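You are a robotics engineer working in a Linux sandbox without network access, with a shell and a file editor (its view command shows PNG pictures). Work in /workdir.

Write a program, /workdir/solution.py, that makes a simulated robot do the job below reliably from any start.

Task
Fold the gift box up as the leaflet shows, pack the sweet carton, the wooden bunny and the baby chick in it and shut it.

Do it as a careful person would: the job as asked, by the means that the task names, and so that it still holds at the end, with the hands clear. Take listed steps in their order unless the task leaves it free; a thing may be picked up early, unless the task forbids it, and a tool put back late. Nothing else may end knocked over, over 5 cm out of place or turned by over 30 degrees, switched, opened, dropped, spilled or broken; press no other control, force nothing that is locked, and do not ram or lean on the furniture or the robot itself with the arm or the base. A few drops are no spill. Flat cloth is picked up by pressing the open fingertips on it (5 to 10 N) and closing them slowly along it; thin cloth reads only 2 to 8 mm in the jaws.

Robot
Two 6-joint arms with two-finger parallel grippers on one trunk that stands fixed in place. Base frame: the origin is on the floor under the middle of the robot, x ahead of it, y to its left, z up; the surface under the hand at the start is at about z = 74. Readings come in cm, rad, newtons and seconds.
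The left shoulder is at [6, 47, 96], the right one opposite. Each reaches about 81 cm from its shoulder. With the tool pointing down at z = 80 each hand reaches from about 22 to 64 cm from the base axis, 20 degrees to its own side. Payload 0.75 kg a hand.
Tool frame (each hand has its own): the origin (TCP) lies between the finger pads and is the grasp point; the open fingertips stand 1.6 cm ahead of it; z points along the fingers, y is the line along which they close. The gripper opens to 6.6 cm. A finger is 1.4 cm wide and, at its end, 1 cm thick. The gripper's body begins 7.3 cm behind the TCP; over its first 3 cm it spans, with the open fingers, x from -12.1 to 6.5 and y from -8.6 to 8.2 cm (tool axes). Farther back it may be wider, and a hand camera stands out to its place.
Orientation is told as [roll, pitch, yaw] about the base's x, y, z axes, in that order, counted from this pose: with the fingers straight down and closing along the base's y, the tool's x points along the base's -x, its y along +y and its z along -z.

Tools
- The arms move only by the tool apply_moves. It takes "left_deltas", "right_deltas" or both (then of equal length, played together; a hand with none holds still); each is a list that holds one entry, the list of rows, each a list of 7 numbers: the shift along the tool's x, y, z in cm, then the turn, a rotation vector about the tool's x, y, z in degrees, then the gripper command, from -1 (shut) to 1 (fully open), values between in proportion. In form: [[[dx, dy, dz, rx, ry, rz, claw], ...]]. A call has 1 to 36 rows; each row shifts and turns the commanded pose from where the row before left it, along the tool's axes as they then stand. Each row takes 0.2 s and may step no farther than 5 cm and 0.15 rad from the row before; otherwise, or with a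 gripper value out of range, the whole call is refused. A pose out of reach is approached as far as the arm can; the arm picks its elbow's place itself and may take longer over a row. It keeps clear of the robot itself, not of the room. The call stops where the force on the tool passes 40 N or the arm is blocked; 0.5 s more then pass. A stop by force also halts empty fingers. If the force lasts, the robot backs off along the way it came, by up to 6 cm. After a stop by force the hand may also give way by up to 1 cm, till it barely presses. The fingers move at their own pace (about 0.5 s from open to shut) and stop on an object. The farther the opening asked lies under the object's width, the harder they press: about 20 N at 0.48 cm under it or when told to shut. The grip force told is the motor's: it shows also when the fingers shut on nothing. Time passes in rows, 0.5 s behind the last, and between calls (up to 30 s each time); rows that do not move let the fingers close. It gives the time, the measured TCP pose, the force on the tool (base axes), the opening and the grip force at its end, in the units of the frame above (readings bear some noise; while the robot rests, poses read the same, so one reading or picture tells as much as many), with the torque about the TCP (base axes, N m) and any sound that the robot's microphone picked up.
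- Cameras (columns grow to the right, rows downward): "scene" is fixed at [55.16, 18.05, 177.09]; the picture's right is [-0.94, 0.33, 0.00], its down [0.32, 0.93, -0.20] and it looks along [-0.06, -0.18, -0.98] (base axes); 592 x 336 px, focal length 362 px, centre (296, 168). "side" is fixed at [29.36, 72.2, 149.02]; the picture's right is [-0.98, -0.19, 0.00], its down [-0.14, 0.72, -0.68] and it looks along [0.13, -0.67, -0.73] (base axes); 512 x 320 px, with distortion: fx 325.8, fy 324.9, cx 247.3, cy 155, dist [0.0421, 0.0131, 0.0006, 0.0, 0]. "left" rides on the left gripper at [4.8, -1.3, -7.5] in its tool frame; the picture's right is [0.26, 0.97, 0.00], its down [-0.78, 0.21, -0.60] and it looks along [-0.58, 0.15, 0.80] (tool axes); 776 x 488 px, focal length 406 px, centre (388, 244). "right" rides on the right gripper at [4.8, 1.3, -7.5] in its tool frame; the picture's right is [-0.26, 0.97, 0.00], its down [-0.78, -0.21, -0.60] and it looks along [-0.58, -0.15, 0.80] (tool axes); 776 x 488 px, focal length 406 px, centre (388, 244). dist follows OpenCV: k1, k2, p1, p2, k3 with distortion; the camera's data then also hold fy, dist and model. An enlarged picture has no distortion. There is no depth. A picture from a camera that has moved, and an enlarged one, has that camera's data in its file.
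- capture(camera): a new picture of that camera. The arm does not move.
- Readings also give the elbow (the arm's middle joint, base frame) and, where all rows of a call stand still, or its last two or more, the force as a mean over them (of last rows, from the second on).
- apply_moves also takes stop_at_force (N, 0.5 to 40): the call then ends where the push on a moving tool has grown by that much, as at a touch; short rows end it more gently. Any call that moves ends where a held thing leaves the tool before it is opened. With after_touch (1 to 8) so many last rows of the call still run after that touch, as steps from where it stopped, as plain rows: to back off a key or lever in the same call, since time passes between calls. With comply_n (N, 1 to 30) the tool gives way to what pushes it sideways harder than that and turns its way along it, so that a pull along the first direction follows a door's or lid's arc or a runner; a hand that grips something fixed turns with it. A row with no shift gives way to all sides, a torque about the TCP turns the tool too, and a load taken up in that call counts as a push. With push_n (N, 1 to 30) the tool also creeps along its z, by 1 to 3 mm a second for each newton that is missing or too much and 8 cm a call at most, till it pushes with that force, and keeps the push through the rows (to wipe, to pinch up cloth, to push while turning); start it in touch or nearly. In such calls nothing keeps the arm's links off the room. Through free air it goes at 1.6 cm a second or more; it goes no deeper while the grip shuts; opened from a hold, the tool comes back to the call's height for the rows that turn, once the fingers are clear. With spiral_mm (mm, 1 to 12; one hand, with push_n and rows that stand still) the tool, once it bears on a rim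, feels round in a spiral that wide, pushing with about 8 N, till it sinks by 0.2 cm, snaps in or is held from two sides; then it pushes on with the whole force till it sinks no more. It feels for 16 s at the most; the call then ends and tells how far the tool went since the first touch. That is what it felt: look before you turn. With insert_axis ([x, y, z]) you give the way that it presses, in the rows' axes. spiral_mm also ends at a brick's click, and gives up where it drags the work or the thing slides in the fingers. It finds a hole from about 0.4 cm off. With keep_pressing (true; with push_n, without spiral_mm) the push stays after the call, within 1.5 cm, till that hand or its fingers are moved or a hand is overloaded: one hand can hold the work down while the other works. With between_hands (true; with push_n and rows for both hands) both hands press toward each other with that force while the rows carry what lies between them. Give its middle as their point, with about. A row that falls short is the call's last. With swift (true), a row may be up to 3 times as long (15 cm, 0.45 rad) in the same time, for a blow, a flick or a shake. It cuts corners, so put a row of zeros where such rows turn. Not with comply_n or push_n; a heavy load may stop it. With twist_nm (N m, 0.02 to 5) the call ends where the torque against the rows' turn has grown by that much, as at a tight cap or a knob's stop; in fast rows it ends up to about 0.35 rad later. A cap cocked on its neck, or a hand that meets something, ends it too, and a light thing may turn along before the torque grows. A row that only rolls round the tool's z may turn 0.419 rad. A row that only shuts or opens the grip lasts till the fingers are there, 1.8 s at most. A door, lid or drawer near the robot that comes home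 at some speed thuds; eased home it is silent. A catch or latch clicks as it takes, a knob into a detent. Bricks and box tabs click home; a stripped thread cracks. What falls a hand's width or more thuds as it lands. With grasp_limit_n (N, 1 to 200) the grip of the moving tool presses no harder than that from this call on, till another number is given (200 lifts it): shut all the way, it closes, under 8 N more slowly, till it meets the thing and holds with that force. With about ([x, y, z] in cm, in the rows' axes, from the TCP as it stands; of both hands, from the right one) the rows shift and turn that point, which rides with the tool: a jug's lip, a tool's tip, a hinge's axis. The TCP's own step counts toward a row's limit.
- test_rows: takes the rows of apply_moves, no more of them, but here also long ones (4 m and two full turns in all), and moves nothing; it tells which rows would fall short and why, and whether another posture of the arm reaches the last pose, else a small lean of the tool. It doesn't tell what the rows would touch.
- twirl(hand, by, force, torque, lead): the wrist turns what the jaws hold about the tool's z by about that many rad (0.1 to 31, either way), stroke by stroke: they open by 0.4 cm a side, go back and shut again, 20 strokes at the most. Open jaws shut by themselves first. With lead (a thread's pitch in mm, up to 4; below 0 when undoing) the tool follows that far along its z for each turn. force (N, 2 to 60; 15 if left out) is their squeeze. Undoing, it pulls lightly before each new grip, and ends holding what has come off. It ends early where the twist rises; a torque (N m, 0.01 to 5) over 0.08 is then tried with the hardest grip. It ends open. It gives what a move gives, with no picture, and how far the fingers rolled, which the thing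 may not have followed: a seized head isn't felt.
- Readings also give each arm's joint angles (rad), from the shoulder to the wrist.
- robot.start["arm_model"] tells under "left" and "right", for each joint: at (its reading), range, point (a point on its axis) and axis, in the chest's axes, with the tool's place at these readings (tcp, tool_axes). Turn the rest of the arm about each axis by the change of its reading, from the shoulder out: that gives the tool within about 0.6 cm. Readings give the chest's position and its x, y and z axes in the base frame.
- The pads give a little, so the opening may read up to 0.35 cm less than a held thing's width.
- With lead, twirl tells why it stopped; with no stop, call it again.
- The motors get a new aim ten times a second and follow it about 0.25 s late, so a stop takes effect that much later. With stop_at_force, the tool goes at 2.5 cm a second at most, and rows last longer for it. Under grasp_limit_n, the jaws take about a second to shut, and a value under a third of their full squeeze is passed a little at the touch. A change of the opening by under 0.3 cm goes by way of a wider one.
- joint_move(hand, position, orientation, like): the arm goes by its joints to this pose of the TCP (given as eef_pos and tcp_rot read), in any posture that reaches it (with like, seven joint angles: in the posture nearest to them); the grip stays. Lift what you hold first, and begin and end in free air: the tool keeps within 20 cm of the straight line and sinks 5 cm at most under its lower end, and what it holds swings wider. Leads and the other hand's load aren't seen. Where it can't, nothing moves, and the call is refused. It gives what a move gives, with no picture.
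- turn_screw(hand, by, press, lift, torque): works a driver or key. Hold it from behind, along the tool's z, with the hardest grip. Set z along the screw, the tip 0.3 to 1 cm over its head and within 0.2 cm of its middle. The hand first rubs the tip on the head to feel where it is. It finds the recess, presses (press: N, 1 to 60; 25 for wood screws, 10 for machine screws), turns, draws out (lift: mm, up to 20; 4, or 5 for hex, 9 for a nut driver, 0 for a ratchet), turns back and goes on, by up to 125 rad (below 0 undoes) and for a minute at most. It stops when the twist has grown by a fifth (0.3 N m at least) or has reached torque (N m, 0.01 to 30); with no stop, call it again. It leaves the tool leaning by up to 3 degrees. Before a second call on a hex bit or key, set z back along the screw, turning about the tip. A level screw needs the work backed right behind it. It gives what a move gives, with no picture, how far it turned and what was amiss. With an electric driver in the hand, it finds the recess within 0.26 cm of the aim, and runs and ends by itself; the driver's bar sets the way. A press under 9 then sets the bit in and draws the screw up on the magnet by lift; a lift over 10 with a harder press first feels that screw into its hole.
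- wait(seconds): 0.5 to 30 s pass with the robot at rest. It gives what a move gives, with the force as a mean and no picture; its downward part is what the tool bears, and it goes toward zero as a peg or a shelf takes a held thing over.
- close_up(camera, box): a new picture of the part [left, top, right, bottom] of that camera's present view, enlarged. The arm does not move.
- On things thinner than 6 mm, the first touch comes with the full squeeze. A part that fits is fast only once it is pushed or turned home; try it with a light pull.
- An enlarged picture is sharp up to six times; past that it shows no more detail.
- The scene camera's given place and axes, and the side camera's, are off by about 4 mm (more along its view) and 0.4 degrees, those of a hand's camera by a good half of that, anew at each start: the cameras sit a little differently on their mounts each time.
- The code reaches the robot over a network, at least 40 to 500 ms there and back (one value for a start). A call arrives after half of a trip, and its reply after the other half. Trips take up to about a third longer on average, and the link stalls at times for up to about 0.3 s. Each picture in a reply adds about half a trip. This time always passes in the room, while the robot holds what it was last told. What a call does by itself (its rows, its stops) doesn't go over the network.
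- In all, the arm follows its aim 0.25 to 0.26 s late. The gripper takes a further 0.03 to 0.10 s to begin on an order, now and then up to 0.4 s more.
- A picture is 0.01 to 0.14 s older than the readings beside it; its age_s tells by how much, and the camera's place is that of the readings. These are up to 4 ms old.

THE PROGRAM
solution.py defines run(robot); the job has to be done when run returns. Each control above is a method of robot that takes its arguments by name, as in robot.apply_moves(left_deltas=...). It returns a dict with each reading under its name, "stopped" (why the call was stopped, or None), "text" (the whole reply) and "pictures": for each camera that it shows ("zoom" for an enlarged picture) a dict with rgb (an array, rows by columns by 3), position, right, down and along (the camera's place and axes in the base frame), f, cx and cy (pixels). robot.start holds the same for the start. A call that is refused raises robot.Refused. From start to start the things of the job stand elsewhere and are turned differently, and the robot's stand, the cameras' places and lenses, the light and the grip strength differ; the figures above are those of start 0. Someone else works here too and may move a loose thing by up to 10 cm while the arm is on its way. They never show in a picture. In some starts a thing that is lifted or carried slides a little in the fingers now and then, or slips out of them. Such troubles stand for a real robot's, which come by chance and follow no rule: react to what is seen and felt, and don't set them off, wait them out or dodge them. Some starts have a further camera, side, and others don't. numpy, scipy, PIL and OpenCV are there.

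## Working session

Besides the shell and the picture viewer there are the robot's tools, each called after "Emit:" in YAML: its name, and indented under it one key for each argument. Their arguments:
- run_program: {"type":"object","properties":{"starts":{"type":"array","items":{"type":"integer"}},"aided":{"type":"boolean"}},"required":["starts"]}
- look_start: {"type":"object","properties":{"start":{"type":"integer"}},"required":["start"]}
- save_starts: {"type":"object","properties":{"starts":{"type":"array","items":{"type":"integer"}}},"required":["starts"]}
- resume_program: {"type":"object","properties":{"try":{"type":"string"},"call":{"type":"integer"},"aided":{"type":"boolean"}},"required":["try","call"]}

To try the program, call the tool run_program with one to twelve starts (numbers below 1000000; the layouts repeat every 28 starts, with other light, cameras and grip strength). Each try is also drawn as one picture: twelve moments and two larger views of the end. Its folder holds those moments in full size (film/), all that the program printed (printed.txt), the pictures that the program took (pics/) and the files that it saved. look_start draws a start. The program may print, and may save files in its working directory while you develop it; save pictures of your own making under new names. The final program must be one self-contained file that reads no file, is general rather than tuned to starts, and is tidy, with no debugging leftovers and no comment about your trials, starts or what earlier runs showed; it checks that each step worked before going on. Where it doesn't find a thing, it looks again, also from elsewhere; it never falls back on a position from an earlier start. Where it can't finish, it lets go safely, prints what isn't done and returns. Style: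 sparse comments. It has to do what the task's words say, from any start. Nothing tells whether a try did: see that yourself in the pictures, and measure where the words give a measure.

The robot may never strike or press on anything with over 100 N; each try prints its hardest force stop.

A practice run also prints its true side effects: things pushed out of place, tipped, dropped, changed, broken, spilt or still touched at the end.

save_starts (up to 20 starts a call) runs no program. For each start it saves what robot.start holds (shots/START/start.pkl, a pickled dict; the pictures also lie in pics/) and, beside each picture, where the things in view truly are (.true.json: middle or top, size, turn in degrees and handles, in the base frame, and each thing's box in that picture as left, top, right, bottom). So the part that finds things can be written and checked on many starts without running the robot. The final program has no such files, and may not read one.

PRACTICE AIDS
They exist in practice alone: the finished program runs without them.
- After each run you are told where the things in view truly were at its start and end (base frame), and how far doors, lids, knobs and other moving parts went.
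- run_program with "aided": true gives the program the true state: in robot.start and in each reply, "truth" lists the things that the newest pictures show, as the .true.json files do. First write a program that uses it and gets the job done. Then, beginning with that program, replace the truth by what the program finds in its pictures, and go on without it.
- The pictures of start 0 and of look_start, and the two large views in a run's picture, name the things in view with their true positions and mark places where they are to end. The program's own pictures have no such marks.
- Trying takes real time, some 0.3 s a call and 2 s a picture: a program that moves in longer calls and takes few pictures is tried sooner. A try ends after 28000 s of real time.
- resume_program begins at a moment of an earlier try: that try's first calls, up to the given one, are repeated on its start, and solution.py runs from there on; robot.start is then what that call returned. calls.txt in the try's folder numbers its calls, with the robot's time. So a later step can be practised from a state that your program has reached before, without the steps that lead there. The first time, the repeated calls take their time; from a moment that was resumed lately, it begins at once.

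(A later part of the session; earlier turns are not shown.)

```bash
cd /workdir; cat m_cal.py m_plan.py dev.py
```

```text
from m_motion import *

# ---------------------------------------------------------------- calibration
VIEWPOINTS = [(45, -10, 0, 33), (10, -15, 25, 33), (45, 10, 15, 30), (85, 5, -10, 33), (110, -15, -25, 33), (60, -25, -25, 30), (30, -20, -15, 36), (0, 5, 30, 30)]


def pose_error(a, b):
    return np.r_[a[0] - b[0], cv2.Rodrigues(a[1] @ b[1].T)[0].ravel()]


def adjust(arms, scene, box, sightings):
    """Fits the joints' offsets, the cameras' mounts and the blank's place to camera poses seen in the blank's frame.

    A sighting is (camera, joint readings, pose, covariance). Gives the scene camera's pose and the blank."""
    noise = np.diag([0.03] * 3 + [0.001] * 3) ** 2
    whiten = [np.linalg.inv(np.linalg.cholesky(s[3] + noise)) for s in sightings]
    spread = np.r_[np.tile([0.02, 0.02, 0.03, 0.06, 0.06, 0.06], 2), np.tile([0.15] * 3 + [0.004] * 3, 2), [0.5] * 3, [0.007] * 3, 5, 5, 10]

    def parts(x):
        x = x * spread
        mounts = {h: shifted(arms[h].told_mount, d) for h, d in zip(HANDS, x[12:24].reshape(2, 6))}
        return dict(zip(HANDS, x[:12].reshape(2, 6))), mounts, shifted(scene, x[24:30]), box.state[:3] + x[30:]

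    def residuals(x):
        offsets, mounts, fixed, (bx, by, yaw) = parts(x)
        back, out = turn(Z, box.state[2] - yaw), []
        for (name, q, seen, _), W in zip(sightings, whiten):
            p, R = fixed
            if name in arms:
                p, R = arms[name].fk(q + offsets[name])
                p, R = p + R @ mounts[name][0], R @ mounts[name][1]
            out.append(W @ pose_error((back @ (p - [bx, by, 0]) + [*box.state[:2], 0], back @ R), seen))
        return np.r_[np.concatenate(out), x]

    fit = least_squares(residuals, np.zeros(len(spread)))
    offsets, mounts, fixed, place = parts(least_squares(residuals, fit.x, loss="soft_l1", f_scale=2.0).x)
    for h, arm in arms.items():
        arm.offset, arm.mount = offsets[h], mounts[h]
    return fixed, flat_box(*place)


class Eyes(Motion):
    def __init__(self, robot):
        super().__init__(robot)
        self.lens = View(robot.start["pictures"]["scene"])
        self.scene = self.lens.p, self.lens.R
        self.free, self.room, self.gifts = None, self.things, {}
        self.parked = {}

    def picture(self, h):
        return View(self.call("capture", camera=h)["pictures"][h], self.arms[h].camera())

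    def zoom(self, points):
        """An enlarged picture of the scene camera that holds these points."""
        size, uv = self.lens.size, self.lens.project(points, self.scene)
        lo, hi = uv.min(0) - 6, uv.max(0) + 6
        span = size * np.clip(((hi - lo) / size).max(), 1 / 6, 1)
        lo = np.clip((lo + hi - span) / 2, 0, size - span)
        return View(self.call("close_up", camera="scene", box=[int(round(v)) for v in (*lo, *(lo + span))])["pictures"]["zoom"], self.scene)

    def overview(self):
        return self.zoom([(x, y, TABLE) for x in (16, 74) for y in (-48, 46)])

    def travel(self, h, *pose, **args):
        self.parked.pop(h, None)
        super().travel(h, *pose, **args)

    def rest(self, h):
        """Takes a hand out of the way and out of the scene camera's view of the table."""
        if self.parked.get(h) != "rest":
            self.travel(h, np.array([24, SIDE[h] * 54, 100.0]), turn(Z, -SIDE[h] * 20) @ DOWN)
            self.parked[h] = "rest"

    def watch(self, h):
        """Takes a hand aside, with its camera on the box."""
        if self.parked.get(h) != "watch":
            arm, middle = self.arms[h], np.array([*self.box.state[:2], TABLE + 4])
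            eye = middle + [-5, SIDE[h] * 30, 24]
            along = unit(middle + 2 * X - eye)
            right = unit(cross(along, Z))
            R = turn(right, -7) @ np.array([right, cross(along, right), along]).T @ arm.mount[1].T
            self.travel(h, eye - R @ arm.mount[0], R, 1)
            self.parked[h] = "watch"

    def viewpoint(self, h, yaw, lean, roll, distance):
        """A pose from which the hand's camera looks at the blank's middle."""
        arm, s = self.arms[h], SIDE[h]
        R = turn(Z, -s * yaw) @ turn(Y, -lean) @ turn(X, -s * roll) @ DOWN
        aim = R @ arm.mount[1] @ unit([0, -0.15, 1])
        p = self.box.point([5, 0, 0]) - distance * aim - R @ arm.mount[0]
        return p + Z * max(0, TABLE + 12 - p[2]), R

    def sightings(self, h):
        arm, found = self.arms[h], []
        for spec in VIEWPOINTS:
            p, R = self.viewpoint(h, *spec)
            if ease(arm, *arm.posture(p, R)[:2]) > 0 and clearance(arm, p, R, 1, self.things, arm.posture(p, R)[2]) > 3:
                self.travel(h, p, R, 1)
                if seen := locate_camera(self.picture(h), self.box, 100):
                    found.append((h, arm.q.copy(), *seen))
        self.rest(h)
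        return found

    def calibrate(self):
        """Finds the blank and learns from it where the hands and cameras truly are."""
        for h in HANDS:
            self.rest(h)
        for _ in range(4):
            view = self.overview()
            self.free, self.room = survey(view)
            self.things = self.room
            self.box, share = find_blank(view)
            if share < 0.6:
                continue
            before = locate_camera(self.zoom(self.box.point(EDGE_AT)), self.box, 20)
            found = [self.sightings(h) for h in HANDS]
            after = locate_camera(self.zoom(self.box.point(EDGE_AT)), self.box, 20)
            if before and after and min(map(len, found)) > 2 and np.linalg.norm(before[0][0] - after[0][0]) < 1.5:
                self.scene, self.box = adjust(self.arms, self.scene, self.box, [("scene", None, *before), ("scene", None, *after), *found[0], *found[1]])
                self.free, self.room = survey(self.overview())
                self.find_gifts()
                return
        raise Failed("the flat box is not to be seen")

    def inside(self, gift):
        x, y, _ = self.box.local(gift.foot)
        return abs(x) < WIDE and abs(y) < LONG

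    def level(self, p):
        """The height of what a thing at p stands on, or None off the table."""
        i, j = np.round((p[:2] - [TABLE_X[0, 0], TABLE_Y[0, 0]]) / CELL).astype(int)
        if (np.abs(self.box.local(p)[:2]) < [WIDE, LONG]).all():
            return TABLE + CARD
        if np.hypot(*(self.room[self.room[:, 3] > 0, :2] - p[:2]).T).min(initial=9) < 1.2:
            return TABLE + 0.4
        return TABLE if 0 <= i < len(self.free) and 0 <= j < len(self.free[0]) and self.free[i, j] > 0 else None

    def around(self, p, reach):
        return self.zoom([p + [x, y, 0] for x in (-reach, reach) for y in (-reach, reach)])

    def note(self, gifts, but=None):
        self.gifts.update(gifts)
        self.things = np.concatenate([self.room] + [gift.cloud() for name, gift in self.gifts.items() if name != but and not self.inside(gift)])

    def find_gifts(self, names=GIFTS):
        """Looks for gifts where they were, on the tray and then all over the table. Gives the ones that it has found."""
        tray = self.room[self.room[:, 3] > 0, :3]
        areas = [(self.gifts[name].foot, 7) for name in names if name in self.gifts] + [(tray.mean(0), 12)] * bool(len(tray))
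        areas += [(self.box.point([0, 0, 0]), 10)] + [(np.array([x, y, TABLE]), 14) for y in (-32, -7, 18) for x in (30, 54)]
        found = {}
        for area in areas:
            view = self.around(*area)
            found |= {name: gift for name in names if name not in found and (gift := find_gift(view, name, self.level))}
            if len(found) == len(names):
                break
        self.note(found)
        return found

    def aim(self, h, gift):
        """How far beside its reckoned place the hand's camera sees a gift that it is about to grip."""
        seen = find_gift(self.picture(h), gift.name, self.level)
        turned = seen and gift.name != "chick" and abs((seen.heading - gift.heading + 90) % 180 - 90) > 12
        if not seen or turned or np.linalg.norm(seen.foot - gift.foot) > 1.8:
            self.note({gift.name: seen or gift})
            raise Failed(f"the {gift.name} has moved")
        return seen.foot - gift.foot

    def views(self):
        corners = self.box.edges(np.arange(len(EDGE_AT)), np.zeros(len(EDGE_AT)))
        return [self.zoom(np.r_[corners + [3, 3, 0], corners - [3, 3, 0], corners + 3 * Z])] + [self.picture(h) for h in HANDS if self.parked.get(h) == "watch"]
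from m_cal import *

# ---------------------------------------------------------------- choosing stances


def polar(angle):
    return np.cos(np.radians(angle)), np.sin(np.radians(angle))


def bear(R, n, gap=0.0):
    """How far the fingertips reach from their middle in that direction."""
    return 0.7 * abs(R[:, 0] @ n) + (1.0 + gap / 2) * abs(R[:, 1] @ n)


class Options:
    """A family of ways to do something: plan(*numbers) for numbers around the seeds."""

    def __init__(self, plan, seeds, spread):
        self.plan, self.seeds, self.spread = plan, np.array(seeds, float), np.array(spread, float)


class Hold(Options):
    """Ways to hold the box while the other hand works: by a pinch or a touch, and with a force downward."""

    def __init__(self, kind, plan, seeds, spread, force, pinch=False):
        super().__init__(plan, seeds, spread)
        self.kind, self.force, self.pinch = kind, force, pinch


class Step(Options):
    """Ways for a hand to do a piece of work: act(*numbers) does it and gives the creases that it has worked on, with their likely folds."""

    def __init__(self, h, plan, seeds, spread, act, hold=None):
        super().__init__(plan, seeds, spread)
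        self.h, self.act, self.hold = h, act, hold


class Planner(Eyes):
    def at(self, h, x, y, z):
        """A place by the box, with y toward that hand's side and z from the table."""
        return self.box.point([x, SIDE[h] * y, z - CARD / 2])

    def along(self, h, x, y, z):
        return self.box.vector([x, SIDE[h] * y, z])

    def stance(self, h, ahead, out, camera):
        """Tool axes that lean toward the lid and to the hand's own side, its camera turned inward from the lid; degrees."""
        z = -unit(self.along(h, np.tan(np.radians(ahead)), np.tan(np.radians(out)), 1))
        c, s = polar(camera)
        return tool_axes(z, cross(self.along(h, c, -s, 0), z))

    def rooms(self, h, stages, held, clouds):
        """The room that the hand has at each stage, and the other hand where it holds the box meanwhile.

        A stage is a waypoint, the box as it then stands and the panels that the fingers may touch."""
        def cloud(box, touched):
            key = (box.state.tobytes(), touched)
            if key not in clouds:
                clouds[key] = np.r_[self.things, box_cloud(box, touched)]
            return clouds[key]

        arm, other = self.arms[h], self.arms[OTHER[h]]
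        rest = (*other.goal, other.grip)
        if held:
            rest, borne = held[0][:3], held[1]
            q, miss, bent = other.posture(*rest[:2])
            yield ease(other, q, miss)
        beside, before = arm_cloud(other, *rest), None
        for stage in stages:
            if stage is None:
                before = None
                continue
            point, box, touched = stage
            q, miss, elbow = arm.posture(*point[:2])
            yield ease(arm, q, miss) if before is None or np.abs(q - before).max() < 2.5 else -2
            yield clearance(arm, *point[:3], np.r_[cloud(box, touched), beside], elbow)
            before = q
            if held:
                yield clearance(other, *rest, cloud(box, borne), bent)

    def choose(self, work, hold=None, tries=250):
        """The room that the best numbers found for a step and for the other hand's hold leave, and these numbers."""
        h, n, clouds, rng = work.h, len(work.spread), {}, np.random.default_rng(0)
        seeds = [np.r_[a, b] for a in work.seeds for b in (hold.seeds if hold else [[]])]
        spread = np.r_[work.spread, hold.spread if hold else []]

        def worth(option, floor=-np.inf):
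            total = 0.0
            for room in self.rooms(h, work.plan(*option[:n]), hold and hold.plan(*option[n:]), clouds):
                total -= max(1.2 - room, 0) ** 2
                if total < floor:
                    break
            return total

        best = (-np.inf,)
        for score, k in sorted(((worth(seed), k) for k, seed in enumerate(seeds)), reverse=True)[:3]:
            step = np.zeros(len(spread))
            for i in range(tries):
                if score + 0.03 * step @ step > -0.15:
                    break
                trial = step + rng.normal(size=len(step)) * (rng.random(len(step)) < 3 / len(step)) * (0.8, 0.25)[i % 2]
                cost = 0.03 * trial @ trial
                if (value := worth(seeds[k] + trial * spread, score + cost) - cost) > score:
                    step, score = trial, value
            if score > best[0]:
                best = (score, seeds[k] + step * spread)
            if best[0] > -1:
                break
        option = best[1]
        room = min(self.rooms(h, work.plan(*option[:n]), hold and hold.plan(*option[n:]), clouds))
        return room, option[:n], option[n:]
import pickle, time, copy, traceback, os
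os.environ['OMP_NUM_THREADS']=os.environ['OPENBLAS_NUM_THREADS']='1'
from m_job import *
cv2.setNumThreads(1)
np.set_printoptions(precision=1,suppress=True,linewidth=200)
class Spy:
    def __init__(s,robot,n=0):
        s.r=robot;s.start=robot.start;s.Refused=robot.Refused;s.n=n;s.truth={};s.fresh=set();s.t=0;s.last={}
        s.take(robot.start)
    def take(s,r):
        s.t=r.get('time_s',s.t)
        for t in r.get('truth') or []: s.truth[t['name']]=t;s.fresh.add(t['name'])
    def __getattr__(s,k):
        if k.startswith('__'): raise AttributeError(k)
        def f(**a):
            s.n+=1
            r=getattr(s.r,k)(**a); s.take(r)
            return r
        return f
def log(*a,f='log.txt',**k):
    with open(f,'a') as o: print(*a,file=o,**k)
def vlog(*a,**k): log(*a,f='verbose.txt',**k)
def both(*a,**k): log(*a,**k);vlog(*a,**k)
def tkey(n): return 'gift box '+{'front':'front wall','back':'back wall','tuck':'tuck flap'}.get(n,n.replace('outer','outer wall').replace('inner','inner wall').replace('top','wall top').replace('wing','lid wing'))
def abbr(n): return ''.join(w[0] for w in n.split()).upper()+('' if ' ' in n else n[1])
def true_box(M):
    T=M.robot.truth;b=T['gift box']
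    return Box([*b['centre'][:2],b['yaw']+90]+[T[tkey(n)]['now'] if tkey(n) in T else M.box[n] for n in NAMES[1:]])
def short(M,state=None,key='a'):
    T=M.robot.truth;last=M.robot.last.setdefault(key,{});out=[]
    if state is None:
        if 'gift box' not in T: return ''
        state=true_box(M).state;b=T['gift box'];ex=[b['centre'][2],b['tilt']]
    else: ex=[74.1,0]
    for n,v in zip(NAMES[1:],state[3:]):
        if abs(v-last.get(n,0))>1.5: last[n]=v;out.append(abbr(n)+f'{v:.0f}')
    v=np.r_[state[:3],ex]
    if np.abs((v-last.get('box',0))/[.25,.25,1.5,.25,1.5]).max()>1: last['box']=v;out.append('box(%.1f %.1f %.0f'%tuple(v[:3])+(' z%.1f t%.0f)'%tuple(v[3:]) if v[3]>74.25 or v[4]>1 else ')'))
    for k in('sweet carton','wooden bunny','baby chick'):
        if k in T:
            t=T[k];v=np.r_[t['centre'],t['yaw'],t['tilt']]
            if k in last and np.abs((v-last[k])/[.3,.3,.3,5,5]).max()>1:
                out.append(k.split()[1]+'(%.1f %.1f %.1f %.0f t%.0f)'%(*Box(state).local(v[:3]),v[3]-state[2],v[4]));last[k]=v
            last.setdefault(k,v)
    return ' '.join(out)
def pack_view(v): return dict(png=cv2.imencode('.png',v.rgb)[1],f=v.f,cx=v.centre[0],cy=v.centre[1],pose=(v.p,v.R))
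def unpack_view(d): return View(dict(d,rgb=cv2.imdecode(d['png'],1)),d['pose'])
class Dev(Job):
    aided=False
    def ckpt(s):
        rb,rp=s.robot,s.reply;s.robot=s.reply=None;lens=s.lens;s.lens=copy.copy(lens)
        s.lens.__dict__={k:v for k,v in lens.__dict__.items() if k in('f','centre','size','p','R')}
        pickle.dump((s,rb.n,rb.truth),open(f'ck_{rb.n}.pkl','wb'));s.robot,s.reply=rb,rp
    def move(s,h,*p,**a):
        try: super().move(h,*p,**a)
        finally:
            arm=s.arms[h];heard=' '.join(l for l in s.reply.get('text','').split('\n') if 'heard' in l)[:80]
            vlog('  ',s.robot.n,h[0],'%.1f %.1f %.2f'%tuple(s.box.local(arm.pose[0])+[0,0,.1]),'e %.1f %.1f %.1f'%tuple(s.box.R[0].T@(arm.pose[0]-arm.goal[0])),'f %.0f %.0f %.0f'%tuple(arm.force),'g%.1f'%arm.gap,short(s,key='v'),heard)
    def call(s,name,**a):
        r=super().call(name,**a)
        if r.get('stopped'): both(' [STOP',s.robot.n,r['stopped'][:70]+']',end='')
        return r
    def travel(s,h,*p,**a):
        super().travel(h,*p,**a)
        if s.box and (t:=short(s,key='v')): vlog('  ',s.robot.n,h[0],'travel',t)
    def choose(s,work,hold=None,**k):
        r=super().choose(work,hold,**k);vlog('   chose',work.h,'%.1f'%r[0],r[1],r[2]);log(' %s%s%.1f'%(work.h[0],'+'*bool(hold),r[0]),end='');return r
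    def next_step(s):
        s.ckpt();n=s.robot.n;todo=super().next_step()
        if todo: both('\n%d %ds cpu%d'%(n,s.robot.t,time.process_time()),todo[0]+':',end='');vlog()
        return todo
    def perform(s,*a):
        try: return super().perform(*a)
        except Failed as e: both(' FAILED',e,end='');raise
    def record(s,views,prior,folds,kind):
        R=s.robot
        if s.aided:
            for y,h in((12,'left'),(-12,'right')):
                if kind=='look' and any(tkey(n) not in R.fresh for n in NAMES[1:] if (h in n or ' ' not in n) and not('ear' in n and s.box.over(h)>150)): s.around(s.box.point([0,y,3]),6)
        rec=dict(kind=kind,prior=prior,folds=folds,state=true_box(s).state if s.aided else None,fresh=set(R.fresh),truth=copy.deepcopy(R.truth),held=s.held and s.held[:2],
            arms={h:(*a.pose,a.grip,a.q+a.offset) for h,a in s.arms.items()},views=[pack_view(v) for v in views],tries=dict(s.tries))
        pickle.dump(rec,open(f'look_{R.n:04d}.pkl','wb'))
    def aim(s,h,gift):
        d=super().aim(h,gift);log(' aim',d,end='');return d
class Aided(Dev):
    aided=True
    def look(s,folds={}):
        s.robot.fresh=set();prior=s.box.state;views=s.views();s.record(views,prior,folds,'look')
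        s.box=true_box(s);both(' ->',short(s),end='');vlog()
    def confirm(s):
        s.robot.fresh=set();views=s.views()[:1];s.record(views,s.box.state,{},'confirm')
        if np.abs((true_box(s).state-s.box.state)[:3]/[.7,.7,4]).max()>1: raise Failed('the box has moved')
    def calibrate(s):
        super().calibrate();t=true_box(s)
        log('cal',s.box.state[:3],t.state[:3],[np.degrees(a.offset) for a in s.arms.values()],{k:(g.foot,round(g.heading)) for k,g in s.gifts.items()},end='')
def go(robot,cls,resume=None,then=None):
    if resume:
        M,n,T=pickle.load(open('/workdir/runs/'+resume,'rb'));M.__class__=cls;M.robot=Spy(robot,n);M.reply=robot.start;M.robot.truth={**T,**M.robot.truth}
    else: M=cls(Spy(robot))
    try:
        if not resume: M.calibrate()
        if then: then(M)
        else: M.work()
        both('\nDONE')
    except Exception as e:
        both('\nEND',e if isinstance(e,Failed) else traceback.format_exc()[-1200:])
    M.ckpt();both(M.robot.n,'%ds cpu%d'%(M.robot.t,time.process_time()))
```

```bash
cd /workdir; sed -n 1,250p m_task.py
```

```text
from m_plan import *

# ---------------------------------------------------------------- folding
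PRELOAD = 4.5
# each gift's way into the box, as y there and height over its final place; the bunny shoves the carton aside to make room
WAYS_IN = {"carton": [(-3.8, 1.5), (-3.8, 0)], "bunny": [(1.3, 1.5), (1.3, 0.3), (-0.45, 0.3), (0, 0.3), (0, 0)], "chick": [(4.5, 1.4), (3.95, 0.2), (3.95, 0)]}


def rim_stance(p, inward, edge, tilt, lean, camera):
    """The pose with the lowest corner of the shut fingers' back at p, facing an edge of the card.

    The tool tilts along the edge and leans away from the card; its camera looks along the edge (1) or against it (-1)."""
    R = tool_axes(-Z, cross(camera * edge, -Z))
    R = turn(cross(inward, Z), lean) @ turn(cross(Z, edge), tilt) @ turn(cross(edge, inward), 12) @ R
    return p - R[:, 1] * np.sign(R[:, 1] @ inward) - 0.7 * R[:, 0] * np.sign(R[:, 0] @ edge), R


def side_wall(h):
    return tuple(f"{h} {part}" for part in ("outer", "top", "inner", "front ear", "back ear"))


class Folder(Planner):
    def __init__(self, robot):
        super().__init__(robot)
        self.bent = {}

    def pressing(self, kind, g, seeds, spread, force, grip=-1, limit=6.5):
        """Ways to press the blank on the table: a place and a stance."""
        def plan(x, y, *stance):
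            R = self.stance(g, *stance)
            return way(self.at(g, x, min(y, limit), CARD) + Z * bear(R, Z, gap_of(grip)), R, grip), ("floor", *side_wall(g)[:3])
        return Hold(kind, plan, seeds, spread, force)

    def on_floor(self, g):
        return self.pressing("floor", g, [(0, 1, -25, 25, 30), (0, 4, -25, 45, 80)], (1.5, 2, 8, 8, 20), 18)

    def on_flap(self, g):
        return self.pressing("flap", g, [(0, 18.5, 0, 17, -90), (0, 18.5, 0, 35, 90)], (0, 0.5, 0, 8, 0), 14, 1, 19.5)

    def on_front(self, g):
        """Ways to pinch the standing front wall."""
        def plan(y, out, camera):
            R = self.stance(g, 0, out, camera)
            return way(self.box.folded({"front": 91}).point([-WIDE - 3.6, SIDE[g] * min(y, 5.5), 0], "front"), R, grip_of(3)), ("front",)
        return Hold("front", plan, [(2.8, 35, -90), (4, 30, 90), (1.4, 33, -90)], (1, 7, 0), 7, pinch=True)

    def on_tuck(self, g):
        """Ways to pinch the standing tuck flap."""
        def plan(out, aside, camera):
            c, s = polar(out)
            R = tool_axes(self.box.vector([-c, -SIDE[g] * s, 0], "tuck"), self.box.vector([0, 0, -SIDE[g] * camera], "tuck"))
            return way(self.box.point([TUCK_AT + 2.0, SIDE[g] * aside, 0], "tuck"), R, 0), ("tuck", "lid")
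        return Hold("tuck", plan, [(35, 4, 1), (55, 5, 1), (55, 5, -1)], (12, 0.5, 0), 2, pinch=True)

    def behind(self, g):
        """Ways to set a finger behind the box, so that it can't slide away."""
        def plan(y, height, *stance):
            R, n = self.stance(g, *stance), -self.box.vector(Z, "back")
            return way(self.box.point([WIDE + height, SIDE[g] * y, 0], "back") + n * (0.1 + bear(R, n)), R, -1), ("back", "lid")
        return Hold("behind", plan, [(3, 3.5, 45, 65, camera) for camera in (0, 90, 180)], (1, 0.5, 8, 6, 30), 0)

    def catch_edge(self, h, p, R, inward):
        """Sets the shut fingertips on the table and slides them to p, against an edge. Gives how far from p it was felt."""
        arm = self.arms[h]
        self.travel(h, p - 1.3 * inward + Z, R, -1)
        self.settle(h)
        self.move(h, way(p - 1.3 * inward, speed=3), way(push=-5 * Z))
        error = (arm.pose[0] - p) * Z
        self.move(h, way(p + error, push=PRELOAD * inward - 5 * Z, speed=2), *[way(push=PRELOAD * inward - f * Z) for f in (4, 3, 2)])
        error = error + np.interp((arm.pose[0] - p) @ inward, (-1.3, -0.4, 0, 0.6), (-0.9, 0, 0, 0.6)) * inward
        self.move(h, way(p + error, push=PRELOAD * inward - 1.5 * Z))
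        return error

    def lift_back(self, h):
        """Raises back wall, lid and tuck flap as one, by the flap's side edge."""
        inward, ahead = self.along(h, 0, -1, 0), self.box.vector(X)

        def pose(a, tilt):
            c, s = polar(a)
            ce, se = polar(a + min(a / 4, 3))
            R = turn(self.box.vector([ce, 0, se]), -SIDE[h] * np.interp(a, (0, 3, 20, 36), (-1, 12, 15, 35))) @ self.stance(h, -tilt, 0, -12)
            return self.at(h, WIDE + 17.7 * c, 7.84, 17.7 * s) - R[:, 1] * np.sign(R[:, 1] @ inward) + 0.7 * R[:, 0] * np.sign(R[:, 0] @ ahead), R

        def plan(tilt):
            return [(way(*pose(a, tilt), -1), self.box.folded({"back": b, "lid": b / 4}), ("tuck", "lid")) for a, b in ((0, 0), (3, 2), (20, 17), (44, 38))]

        def act(tilt):
            error = self.catch_edge(h, *pose(0, tilt), inward)

            def arc(*angles):
                return [way(pose(a, tilt)[0] + error, pose(a, tilt)[1], push=PRELOAD * inward, speed=12) for a in angles]
            self.move(h, *arc(0.6, 1.6, 3, 6, 10, 15, 20, 25, 30, 35, 40, 44))
            self.wait(6)
            self.move(h, *arc(36, 28), way(), way(pose(28, tilt)[0] - 3 * inward))
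            return {"back": 18, "lid": 4}
        return Step(h, plan, [(14,)], (4,), act, self.on_floor(OTHER[h]))

    def bend_back(self, h, angle):
        """Hooks the shut fingers behind the tuck flap and bends the back wall over."""
        now = self.box["back"]
        start = max(now - 14, 5)
        deep, rest = 7.84 - min(2.84, 17.8 * np.radians(now - start) * 0.8), max(0.6 * angle - 14, start)

        def pose(a, y, *option):
            c, s = polar(a)
            stance = (np.interp(a, (start, angle), ends) for ends in zip(option[:3], option[3:]))
            return self.at(h, WIDE + 17.8 * c + 0.9 * s, y, 17.8 * s - 0.9 * c), self.stance(h, *stance)

        def plan(*option):
            return [(way(*pose(start, y, *option), -1), self.box, ("tuck", "lid") * (y < 8)) for y in (10.5, deep)] + \
                   [(way(*pose(a + 6, 5, *option), -1), self.box.folded({"back": a, "lid": 9}), ("tuck", "lid")) for a in np.linspace(now + 10, angle, 5)]

        def act(*option):
            self.travel(h, *pose(start, 10.5, *option), -1)
            self.move(h, way(*pose(start, deep, *option), speed=8), *[way(*pose(a, 5, *option), speed=12) for a in np.linspace(start, angle + 6, 14)[1:]])
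            self.wait(8 if angle > 100 else 5)
            self.bent["back"] = angle
            self.move(h, *[way(*pose(a, 5, *option), speed=12) for a in np.linspace(angle, rest, 8)], way(*pose(rest, 11, *option)))
            return {"back": 0.58 * angle, "lid": 5}
        if now < 40:
            return Step(h, plan, [(0, 48, 90, 0, 48, 90)], (8, 2, 15, 8, 6, 20), act, self.on_floor(OTHER[h]))
        return Step(h, plan, [(0, 40, 60, 0, 20, 30), (0, 40, 0, 0, 25, 0)], (8, 4, 25, 8, 8, 25), act, self.on_flap(OTHER[h]))

    def carry(self, h, place):
        """Moves the box by its standing tuck flap."""
        boxes = [self.box.placed(at) for at in np.linspace(self.box.state[:3], place, 7)]

        def pose(box, out, aside, back=0.0):
            c, s = polar(out)
            R = tool_axes(box.vector([-c, -SIDE[h] * s, 0], "tuck"), box.vector([0, 0, -SIDE[h]], "tuck"))
            return box.point([TUCK_AT + 1.0, SIDE[h] * aside, 0], "tuck") - back * R[:, 2], R

        def plan(*option):
            return [(way(*pose(box, *option), 0), box, ("tuck", "lid")) for box in boxes[::3]]

        def act(*option):
            path = [pose(box, *option) for box in boxes]
            self.travel(h, *pose(self.box, *option, 7), 1)
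            self.confirm()
            self.move(h, way(*path[0], speed=8), way(grip=-1), way(), way(), way())
            self.carrying = True
            self.move(h, *[way(p + 3 * Z, R, speed=6) for p, R in path], way(), way())
            self.carrying, self.box = False, boxes[-1]
            self.move(h, way(*path[-1], speed=4), way(), way(grip=1), way(), way(), way(*pose(self.box, *option, 7), speed=8))
            return {}
        return Step(h, plan, [(30, 4), (55, 5)], (12, 0.5), act)

    def lift_front(self, h):
        """Raises the front wall by its edge."""
        forward, edge = self.box.vector(X), self.along(h, 0, 1, 0)

        def pose(a, aside, tilt, camera):
            c, s = polar(a)
            r = np.interp(a, (20, 45), (5.98, 4.8))
            return rim_stance(self.at(h, -WIDE - r * c - 0.1 * s, aside, r * s), forward, edge, tilt, np.interp(a, (0, 10, 50), (-1, 11, 14)), camera)

        def plan(*option):
            return [(way(*pose(a, *option), -1), self.box.folded({"front": a}), ("front",)) for a in (0, 12, 50, 95)]

        def act(*option):
            error = self.catch_edge(h, *pose(0, *option), forward)

            def arc(angles, speed):
                return [way(pose(a, *option)[0] + error, pose(a, *option)[1], push=np.interp(a, (40, 70), (PRELOAD, 0)) * forward, speed=speed) for a in angles]
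            self.move(h, *arc((2, 5, 10, 17, 25, 33, 42), 8))
            self.move(h, *arc(np.linspace(50, 100, 7), 6))
            self.wait(5)
            self.move(h, way(self.at(h, -9, option[0], 5.2), speed=8), way(self.at(h, -9.5, option[0], 7)))
            return {"front": 50}
        hold = self.pressing("far floor", OTHER[h], [(2, 3, -22, 30, 182)], (0.7, 0.5, 7, 7, 20), 18)
        return Step(h, plan, [(3.5, 11, 1), (3.5, 11, -1)], (0.4, 3, 0), act, hold)

    def bend(self, h, name, spot, angle, seeds, spread, hold):
        """Pushes a panel over at a spot on its back and keeps it there a while, so that it springs back to stand square."""
        now = self.box[name]

        def pose(a, *option):
            R = self.stance(h, *(np.interp(a, (45, 148), ends) for ends in zip(option[:3], option[-3:])))
            box = self.box.folded({name: a})
            n = -box.vector(Z, name)
            return box.point([spot[0], SIDE[h] * spot[1], 0], name) + n * (0.1 + bear(R, n)), R

        def plan(*option):
            return [(way(*pose(now - 22, *option), -1), self.box, ())] + [(way(*pose(a, *option), -1), self.box.folded({name: a}), (name,)) for a in np.linspace(now, angle, 7)]

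        def act(*option):
            self.travel(h, *pose(now - 22, *option), -1)
            self.move(h, *[way(*pose(a, *option), speed=6) for a in np.linspace(now - 22, angle, 18)[1:]])
            self.wait(8)
            self.bent[name] = angle
            self.move(h, *[way(*pose(a, *option), speed=8) for a in np.linspace(angle, 67, 7)[1:]])
            return {name: 0.59 * angle}
        return Step(h, plan, seeds, spread, act, hold)

    def bend_front(self, h, angle):
        return self.bend(h, "front", (-WIDE - 4.8, 2.2), angle, [(-22, 12, 90)], (6, 8, 20), self.on_flap(OTHER[h]))

    def fold_ear(self, h, wall, angle):
        x, seeds = (8.3, [(3, 45, 82, -24, 59, 70)]) if wall == "back" else (-8.3, [(-15, 8, 135, -7, 9, 185), (-18, 38, 40, -12, 62, 76)])
        return self.bend(h, f"{h} {wall} ear", (x, EAR_AT + 3.9), angle, seeds, (10, 10, 30) * 2, self.on_front(OTHER[h]))

    def fold_wing(self, h, angle):
        seeds = [(4, 68, 150, -50, 69, 182), (5, 60, 85, -45, 59, -80)]
        return self.bend(h, f"{h} wing", (16.8, WING_AT + 4.1), angle, seeds, (10, 8, 30) * 2, self.on_tuck(OTHER[h]))

    def square_back(self, h):
        """Pulls the back wall upright by its ear."""
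        name = f"{h} back ear"
        boxes = [self.box.folded({"back": a, name: 90}) for a in (self.box["back"], 90)]

        def pose(box, tilt, camera, back=0):
            R = self.stance(h, 90 - box["back"] - tilt, 0, camera)
            return box.point([8.4, SIDE[h] * (EAR_AT + 3.6), 0], name) - back * R[:, 2], R

        def plan(*option):
            return [(way(*pose(box, *option), grip_of(2)), box, (name, f"{h} front ear")) for box in boxes]

        def act(*option):
            self.travel(h, *pose(boxes[0], *option, 5), grip_of(3))
            self.move(h, way(*pose(boxes[0], *option), speed=6), *[way(grip=-1)] * 4)
            self.move(h, way(*pose(boxes[1], *option), push=-4 * Z, speed=2), *[way(push=-4 * Z)] * 15)
            self.move(h, way(), *[way(grip=grip_of(3))] * 3, way(*pose(boxes[1], *option, 5), speed=8))
            return {"back": 85, name: 90}
        return Step(h, plan, [(45, 0), (38, 180)], (6, 0), act, self.on_front(OTHER[h]))

    def rolled(self, h, outer, over):
        top = min(0.7 * over, 90)
        return self.box.folded({f"{h} outer": outer, f"{h} top": top, f"{h} inner": over - top})

    def lift_side(self, h):
        """Bends a side flap's free end up by its edge."""
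        inward, edge = self.along(h, 0, -1, 0), -self.box.vector(X)

        def pose(a, x, tilt):
            c, s = polar(a)
            return rim_stance(self.at(h, x, 15.4 + 5.98 * c, 5.98 * s), inward, edge, np.interp(a, (2, 20), (7, tilt)), np.interp(a, (0, 9, 33), (-1, 12, 25)), -1)

        def plan(*option):
            return [(way(*pose(a, *option), -1), self.rolled(h, 0, a), (f"{h} inner",)) for a in (0, 20, 33, 62)]

        def act(*option):
            error = self.catch_edge(h, *pose(0, *option), inward)
            self.move(h, *[way(pose(a, *option)[0] + error, pose(a, *option)[1], push=-PRELOAD * self.along(h, 0, *polar(a)), speed=8) for a in (2, 5, 9, 19, 33, 48, 62)])
            self.wait(4)
            self.move(h, way(*pose(45, *option), speed=8), way(pose(30, *option)[0] - 3 * inward))
            return {f"{h} top": 5, f"{h} inner": 23}
        return Step(h, plan, [(0, 0)], (0.4, 5), act, self.on_front(OTHER[h]))

    def on_side(self, h, box, lean, gap, reach, x, tilt):
        """The pose with the inner finger on the back of a side wall's free end, that far from its crease."""
```

```bash
cd /workdir; sed -n 250,440p m_task.py; cat m_job.py
```

```text
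        """The pose with the inner finger on the back of a side wall's free end, that far from its crease."""
        inward, inner = self.along(h, 0, -1, 0), f"{h} inner"
        R = turn(cross(inward, Z), lean) @ self.stance(h, -tilt, 0, 0)
        n, out = -box.vector(Z, inner), -R[:, 1] * np.sign(R[:, 1] @ inward)
        under = (5.8 - reach) * np.tan(np.radians(np.clip(90 - lean - box[f"{h} outer"] - box.over(h), 0, 35)))
        p = box.point([x, SIDE[h] * (INNER_AT + reach), 0], inner) + n * (0.1 + under + bear(R, n, -1)) + (0.5 + gap / 2) * out
        return p, R, grip_of(gap)

    def raise_side(self, h):
        """Gets under a side wall's lifted end and pushes the wall up against the ears."""
        inward, over = self.along(h, 0, -1, 0), self.box.over(h)
        boxes = [self.rolled(h, *a) for a in ((10, over + 28), (24, max(over + 28, 54)), (44, 63), (66, 68), (89, 80), (62, 62), (40, 36))]

        def entry(x, tilt, late):
            R = self.on_side(h, self.box, 28, 0, 0, x, tilt)[1]
            edges = [self.rolled(h, 0, over + a).point([x, SIDE[h] * 21.4, 0], f"{h} inner") for a in (0, 10, 22)]
            under = R[:, 2] * min(edges[0][2] - TABLE - 0.65, 1.6) / -R[2, 2] - R[:, 1] * np.sign(R[:, 1] @ inward) + 0.3 * inward
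            return [way(edges[0] + under - 1.8 * inward, R, -1)] + [way(edge + under, speed=4) for edge in edges]

        def course(x, tilt, late):
            return [way(*self.on_side(h, box, lean, 0, reach, x, np.interp(box[f"{h} outer"], (0, 90), (tilt, late))), speed=6)
                    for box, lean, reach in zip(boxes, (28, 26, 22, 20, 20, 20, 22), (3.6, 3, 2.8, 2.6, 2.6, 2.6, 2.6))]

        def plan(*option):
            return [(point, box, side_wall(h)) for point, box in zip(entry(*option)[:1] + course(*option), [self.box] + boxes)]

        def act(*option):
            self.travel(h, *entry(*option)[0][:3])
            self.move(h, *entry(*option), *course(*option)[:5], *[way()] * 15)
            self.move(h, *course(*option)[5:])
            return {f"{h} outer": 48, f"{h} top": 10, f"{h} inner": 28}
        return Step(h, plan, [(0, 0, 28)], (0.4, 5, 4), act, self.on_front(OTHER[h]))

    def roll_side(self, h):
        """Rolls a raised side wall over the ears and draws its tabs into their slots between the fingers."""
        outer, over = self.box[f"{h} outer"], self.box.over(h)
        # the outer wall's and the rolled-over part's angles, the tool's lean and opening, and the finger's place on the inner wall
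        course = [(outer, over, 16, 3, 1.2), (outer + 4, over + 16, 16, 3, 1.2), (75, over + 18, 14, 3, 1.2), (91, over + 20, 12, 3, 1.3)]
        if over > 75:
            course = [(a, over + b, 20, 2.3, 1.8) for a, b in ((outer, 0), (outer + 4, 4), (80, 6), (91, 10))]
        course += [c for c in [(90, 110, 8, 2.8, 1.6), (90, 135, 4, 2.4, 2.0), (90, 155, 2, 2, 2.4)] if c[1] > over + 25] + [(90, 170, 0, 1.5, 2.6), (90, 180, 0, 0.7, 2.5)]
        boxes = [self.box] + [self.rolled(h, *c[:2]).folded({"lid": -5}) for c in course[1:]]

        def path(x, tilt, late):
            poses = [self.on_side(h, box, *c[2:], x, np.interp(c[0], (50, 90), (tilt, late))) for box, c in zip(boxes, course)]
            return [(poses[0][0] - 2 * self.box.vector(Z, f"{h} inner"), *poses[0][1:])] + poses

        def plan(*option):
            return [(way(*pose), box, side_wall(h)) for pose, box in zip(path(*option), [self.box] + boxes)]

        def act(*option):
            poses = path(*option)
            p, R, _ = poses[-1]
            self.travel(h, *poses[0])
            self.move(h, *[way(*pose, speed=5) for pose in poses[1:5]])
            for pose in poses[5:-1]:
                self.move(h, way(*pose, speed=2), *[way()] * 5)
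            self.wait(3)
            for lift in (0.3, 0.7, 1.2):
                self.move(h, way(p + lift * Z, R, -1, speed=1), *[way()] * 5, grasp_limit_n=10)
                if self.arms[h].gap < 0.8:
                    break
            if self.arms[h].gap < 1.3:
                self.move(h, way(), way(), way(p - 0.9 * Z, push=-6 * Z, speed=2), way(push=-6 * Z), grasp_limit_n=3)
            self.move(h, way(grip=grip_of(2.5), push=-3 * Z), way(), way(p - 4.5 * R[:, 2], speed=8), grasp_limit_n=200)
            return {f"{h} outer": 90, f"{h} top": 88, f"{h} inner": 92}
        return Step(h, plan, [(0.8, 20, 31)], (0.3, 6, 2), act, self.on_front(OTHER[h]))

    def click_side(self, h):
        """Presses a rolled wall down till its tabs click."""
        def pose(x, *stance):
            R = self.stance(h, *stance)
            return self.at(h, x, 8.85, HIGH + 0.3) + Z * bear(R, Z), R

        def plan(*option):
            return [(way(*pose(*option), -1), self.box, side_wall(h)[:3])]

        def act(*option):
            p, R = pose(*option)
            self.travel(h, p + 1.5 * Z, R, -1)
            self.move(h, way(p, speed=3), way(push=-6 * Z), way(push=-14 * Z), *[way(push=-23 * Z)] * 3)
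            self.move(h, way(), way(p + 3 * Z, speed=8))
            return {f"{h} outer": 90, f"{h} top": 90, f"{h} inner": 90}
        return Step(h, plan, [(0, -14, 4, 180), (0, -33, 4, 0)], (0.3, 6, 2, 8), act, self.on_front(OTHER[h]))

    def pack(self, h, gift):
        arm, wide = self.arms[h], grip_of(gift.width + 1.5)

        def poses(ahead, out, flip, pick_ahead, pick_out):
            R = turn(Z, gift.heading + flip - self.box.state[2]) @ self.stance(h, ahead + pick_ahead, out + pick_out, 180)
            S = self.stance(h, ahead, out, 180)
            height, x = 0.25 + bear(R, Z, gift.width + 1.5), 0.5 - 0.6 * polar(flip)[0] * (gift.name == "bunny")
            course = [self.box.point([x, y, 0.1 + max(height, 0.15 + bear(S, Z, gift.width)) + up]) for y, up in WAYS_IN[gift.name]]
            return gift.foot + height * Z, R, [course[0] + 7 * Z] + course, S

        def plan(*option):
            p, R, course, S = poses(*option)
            return [(way(p + up * Z, R, wide), self.box, ()) for up in (0, 8)] + [None] + \
                   [(way(goal, S, grip_of(gift.width)), self.box, ("floor",)) for goal in (course[0], course[1], course[-1])]

        def set_down(R, course):
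            self.travel(h, course[0], R, load=gift.width)
            self.settle(h)
            self.move(h, way(course[1], speed=8))
            if abs(arm.gap - gift.width) > 1.3 or arm.pose[0][2] > course[1][2] + 0.9:
                raise Failed(f"the {gift.name} did not get down")
            self.move(h, *[way(p, speed=3) for p in course[2:]], way())
            self.carrying = False
            self.move(h, way(grip=grip_of(arm.gap + 0.5)), way(), way(), way(course[-1] + 1.2 * Z, speed=3), way(course[1] + 2 * Z), way(course[0], speed=8), grasp_limit_n=200)

        def act(*option):
            p, R, course, S = poses(*option)
            self.travel(h, p + 5.5 * Z, R, wide)
            self.settle(h)
            self.confirm()
            p = p + self.aim(h, gift)
            self.move(h, way(p + 4 * Z, speed=6), way(p), way(), way(grip=-1), *[way()] * 5, grasp_limit_n=14)
            if abs(arm.gap - gift.width) > 1.3:
                raise Failed(f"the {gift.name} is not in the fingers")
            self.carrying = True
            try:
                self.move(h, way(p + 8 * Z, speed=10))
                set_down(S, course)
            except Failed:
                if self.carrying and arm.gap > 1.5:
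                    self.back_out(h)
                    set_down(R, [p + 8 * Z, p + 1.5 * Z, p])
                raise
            self.note({gift.name: Gift(gift.name, [*course[-1][:2], TABLE + CARD], self.box.state[2] - option[2])})
            return {}
        seeds = [(-18, 0, flip, 0, 0) for flip in (0, 180) + (90, 270) * (gift.name == "chick")]
        return Step(h, plan, seeds, (2, 0.7, 0, 2.5, 0.7 if gift.name == "chick" else 1.6), act)

    def fold_tuck(self, h, angle):
        """Pinches the tuck flap from the side and turns it about its crease."""
        now, left = self.box["tuck"], self.box.folded({"tuck": 0.6 * angle})

        def bent(a):
            return self.box.folded({"tuck": a, "lid": self.box["lid"] + min((a - now) / 2, 9)})

        def pose(box, slant, camera, back=0.0):
            c, s = polar(slant)
            R = tool_axes(box.vector([-s, -SIDE[h] * c, 0], "tuck"), box.vector([0, 0, camera], "tuck"))
            return box.point([TUCK_AT + 2.8, SIDE[h] * 5.8, 0], "tuck") - back * R[:, 2], R

        def plan(*option):
            boxes = [bent(a) for a in np.linspace(now, angle, 5)]
            return [(way(*pose(self.box, *option, 5), 0), self.box, ("tuck",))] + [(way(*pose(box, *option), -0.9), box, ("tuck", f"{h} wing")) for box in boxes]

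        def act(*option):
            self.travel(h, *pose(self.box, *option, 5), 0.3)
            self.move(h, way(*pose(self.box, *option), speed=6), *[way(grip=-1)] * 4)
            self.move(h, *[way(*pose(bent(a), *option), speed=5) for a in np.linspace(now, angle, 12)[1:]])
            self.wait(7)
            self.move(h, way(*pose(bent(0.8 * angle), *option), speed=5), way(*pose(left, *option)), *[way(grip=-0.4)] * 3, way(*pose(left, *option, 6), speed=8))
            return {"tuck": 0.59 * angle}
        return Step(h, plan, [(17, 1), (17, -1)], (10, 0), act, self.behind(OTHER[h]))

    def shut_lid(self, h):
        """Brings the lid down with a finger on the tuck flap, which it bends in, and then with the other one on the lid."""
        back, tuck, total = self.box["back"], self.box["tuck"], self.box["back"] + self.box["lid"]
        course = [(total, tuck - 25), (total, tuck), (total + 14, tuck + 16)] + [c for c in [(122, 98), (138, 112), (148, 113), (157, 111)] if c[0] > total + 18]
        boxes, ends = ([self.box.folded({"lid": a - back, "tuck": t}) for a, t in part] for part in (course, ((167, 100), (180, 90))))

        def path(y, out, first, last, camera):
            poses = []
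            for box, (a, _) in zip(boxes, course):
                R, n = self.stance(h, np.interp(a, (100, 150), (first, last)), out, camera), -box.vector(Z, "tuck")
                rear = R[:, 1] * np.sign(R[:, 1] @ self.box.vector(X))
                p = box.point([TUCK_AT + 2.7, SIDE[h] * y, 0], "tuck") + n * (0.1 + 0.7 * abs(R[:, 0] @ n) + max(n @ rear, 0))
                poses.append((p + 2.25 * rear, R, grip_of(4.5)))
            return poses + [(box.point([TUCK_AT - 4.2, SIDE[h] * y, 0], "lid") + Z * (0.1 + 0.7 * abs(R[2, 0])) - 3.2 * rear, R, grip_of(6.4)) for box in ends]

        def plan(*option):
            return [(way(*pose), box, ("tuck", "lid")) for pose, box in zip(path(*option), [self.box] + boxes[1:] + ends)]

        def act(*option):
            poses = path(*option)
            self.travel(h, *poses[0])
            for pose in poses[1:]:
                self.move(h, way(*pose, speed=4))
            self.move(h, way(push=-6 * Z), way(push=-10 * Z))
            self.wait(10)
            self.move(h, way(poses[-1][0] + 5 * Z, speed=5))
            return {"lid": 178 - back, "tuck": 90}
        return Step(h, plan, [(0, 25, 0, -12, 90), (0, 25, 0, -12, -90)], (1, 8, 8, 4, 0), act, self.behind(OTHER[h]))
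from m_task import *

# ---------------------------------------------------------------- the job
FLOOR = [(x, y) for x in (-5.5, 0, 5.5, 10) for y in (-9, -4.5, 0, 4.5, 9)]
LEFT_FLAP, RIGHT_FLAP = ([(x, s * y) for x in (-5.5, 0, 5.5) for y in (13, 17, 21.5)] for s in (1, -1))
# for each stage of the work: the ranges of x, y, yaw and distance from the right shoulder in which the arms do well, and the table that it needs
PLACES = {
    "front wall": ([(41.5, 43.5), (7, 15), (-12, 2), (0, 69)], FLOOR + LEFT_FLAP + RIGHT_FLAP + [(-13.3, 3.5), (-13.3, -3.5)] + [(-11, y) for y in (-12, -6, 0, 6, 12)]),
    "right side": ([(33, 42), (6, 14), (-5, 10), (0, 67)], FLOOR + LEFT_FLAP + RIGHT_FLAP + [(0, -23.8)]),
    "rest": ([(33, 38), (-1, 8), (8, 16), (0, 58.5)], FLOOR + LEFT_FLAP + [(0, 23.8)] + [(x, -13) for x in (-4, 2, 8)]),
}


class Job(Folder):
    def __init__(self, robot):
        super().__init__(robot)
        self.held = None
        self.tries = Counter()
        self.clicked = Counter()
        self.packed = False

    def better_place(self, stage):
        """Where the box had better stand for a stage of the work, or None if it stands well enough."""
        (ranges, spots), now = map(np.array, PLACES[stage]), self.box.state[:3]
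        places = np.r_[[now], np.stack(np.meshgrid(np.arange(26, 48, 0.5), np.arange(-6, 25), np.arange(-20, 25, 4)), -1).reshape(-1, 3)]
        figures = np.c_[places, np.linalg.norm(places[:, :2] - self.arms["right"].shoulder[:2], axis=1)]
        cost = (((figures - np.clip(figures, *ranges.T)) / [1.5, 3, 10, 2.5]) ** 2).sum(1) + 0.002 * (((places - now) / [1, 1, 3]) ** 2).sum(1)
        c, s = polar(places[:, 2:])
        x, y = places[:, :1] + c * spots[:, 0] - s * spots[:, 1], places[:, 1:2] + s * spots[:, 0] + c * spots[:, 1]
        free = map_coordinates(self.free, [(x - TABLE_X[0, 0]) / CELL, (y - TABLE_Y[0, 0]) / CELL], order=1)
        for gift in self.gifts.values():
            if not self.inside(gift):
                free = np.minimum(free, np.hypot(x - gift.foot[0], y - gift.foot[1]) - 4)
        cost += 8 * (np.maximum(1.1 - free, 0) ** 2).sum(1) + 0.2 * np.maximum(2.5 - free.min(1), 0)
        return places[cost.argmin()] if cost[0] > cost.min() + 0.7 else None

    def take_hold(self, g, hold, grasp):
        p, R, grip, *_ = hold.plan(*grasp)[0]
        back = -5 * R[:, 2] if hold.pinch else 1.2 * Z
        self.travel(g, p + back, R, grip)
        self.confirm()
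        self.move(g, way(p, speed=5), *[way(grip=-1)] * (4 * hold.pinch), way(push=-hold.force / 2 * Z), way(push=-hold.force * Z))
        self.held = g, hold.kind, [way(), *[way(grip=grip)] * (3 * hold.pinch), way(p + back, speed=6)]

    def let_go(self):
        if self.held:
            (g, _, release), self.held = self.held, None
            self.move(g, *release)
            self.watch(g)

    def perform(self, hands, make):
        """Does a step with the hand that has room for it, the other one holding the box meanwhile. make(hand) gives the step."""
        if self.held and OTHER[self.held[0]] in hands:
            step = make(OTHER[self.held[0]])
            if step.hold and step.hold.kind == self.held[1]:
                room, option, _ = self.choose(step)
                if room > 0.1:
                    return step.act(*option)
        self.let_go()
        choices = []
        for step in map(make, hands):
            if not step.hold:
                self.rest(OTHER[step.h])
            choices.append((*self.choose(step, step.hold), step))
            if choices[-1][0] > 0.25:
                break
        room, option, grasp, step = max(choices, key=lambda choice: choice[0])
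        if room < -1:
            raise Failed("there is no room to work")
        if step.hold:
            self.watch(step.h)
            self.take_hold(OTHER[step.h], step.hold, grasp)
            self.look()
            step = make(step.h)
            step.seeds = option[None]
            option = self.choose(step)[1]
        else:
            self.rest(OTHER[step.h])
        return step.act(*option)

    def wanting(self, name, wish, least):
        return self.box[name] < (wish if self.tries[f"fold the {name}"] < 2 else least)

    def overfold(self, name, first):
        """How far to push a crease so that it springs back to square."""
        return min(self.bent[name] + (89 - self.box[name]) / 0.6, 168) if name in self.bent else first

    def moving(self, stage):
        place = self.better_place(stage) if self.tries[f"move the box for the {stage}"] < 2 else None
        return place is not None and (f"move the box for the {stage}", HANDS, lambda h: self.carry(h, place))

    def walls(self):
        box = self.box
        if box["back"] < 9:
            return "lift the back wall", HANDS, self.lift_back
        if box["back"] < 62:
            return "raise the back wall", HANDS, lambda h: self.bend_back(h, 88 if box["back"] < 40 else 138)
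        if box["front"] < 30:
            return self.moving("front wall") or ("lift the front wall", HANDS, self.lift_front)
        if box["front"] < 70 and self.wanting("back", 85, 70):
            return "fold the back", HANDS, lambda h: self.bend_back(h, self.overfold("back", 150))
        if self.wanting("front", 76, 68):
            return "fold the front", HANDS, lambda h: self.bend_front(h, self.overfold("front", 147))
        if all(box[f"{h} outer"] < 8 and box.over(h) < 12 for h in HANDS) and (move := self.moving("right side")):
            return move
        for side in HANDS:
            for wall, angle in (("back", 148), ("front", 152)):
                if self.wanting(name := f"{side} {wall} ear", 78, 65):
                    return f"fold the {name}", [side], lambda h: self.fold_ear(h, wall, self.overfold(name, angle))
        if abs(box["back"] - 88) > 5.5 and self.tries["square the back wall"] < 2:
            return "square the back wall", ["right"], self.square_back

    def sides(self):
        box = self.box
        for h in HANDS[::-1]:
            if box[f"{h} outer"] < 25 and box.over(h) < 15:
                return (h == "left" and self.moving("rest")) or (f"lift the {h} side", [h], self.lift_side)
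            if box[f"{h} outer"] < 25:
                return f"raise the {h} side", [h], self.raise_side
            if box[f"{h} outer"] < 80 or box.over(h) < 155:
                return f"roll the {h} side in", [h], self.roll_side
            if self.clicked[h] < 2 and self.tries[f"click the {h} side home"] < 2:
                return f"click the {h} side home", [h], self.click_side

    def packing(self):
        if self.packed:
            return None
        self.let_go()
        for h in HANDS:
            self.rest(h)
        self.find_gifts()
        for name in GIFTS:
            if name not in self.gifts:
                raise Failed(f"the {name} is not to be seen")
            if not self.inside(self.gifts[name]):
                self.note({}, but=name)
                return self.moving("rest") or (f"pack the {name}", HANDS[::-1], lambda h: self.pack(h, self.gifts[name]))
        self.packed = True

    def lid(self):
        box = self.box
        if box["back"] + box["lid"] < 125:
            for side in HANDS:
                if self.wanting(name := f"{side} wing", 88, 82):
                    return f"fold the {name}", [side], lambda h: self.fold_wing(h, self.overfold(name, 156))
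            if self.wanting("tuck", 45, 30):
                return "fold the tuck", ["right"], lambda h: self.fold_tuck(h, 95)
        if box["back"] + box["lid"] < 172:
            return "shut the lid", ["right"], self.shut_lid

    def next_step(self):
        """What is to be done next: its name, the hands that can do it, and what makes the step for a hand."""
        begun = any(self.box[f"{h} outer"] > 25 for h in HANDS)
        return (not begun and self.walls()) or self.sides() or self.packing() or self.lid()

    def get_clear(self):
        self.carrying = False
        for h in HANDS:
            if not self.held or self.held[0] != h:
                self.back_out(h)
        self.let_go()

    def work(self):
        while todo := self.next_step():
            name, hands, make = todo
            self.tries[name] += 1
            if self.tries[name] > 5:
                raise Failed(f"could not {name}")
            clicks, folds = self.clicks, {}
            try:
                folds = self.perform(hands, make)
            except Failed:
                self.get_clear()
            self.clicked[hands[0]] += self.clicks - clicks
            for h in HANDS:
                if h not in self.parked and not (self.held and self.held[0] == h):
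                    self.watch(h)
            self.look(folds)
        self.let_go()
```

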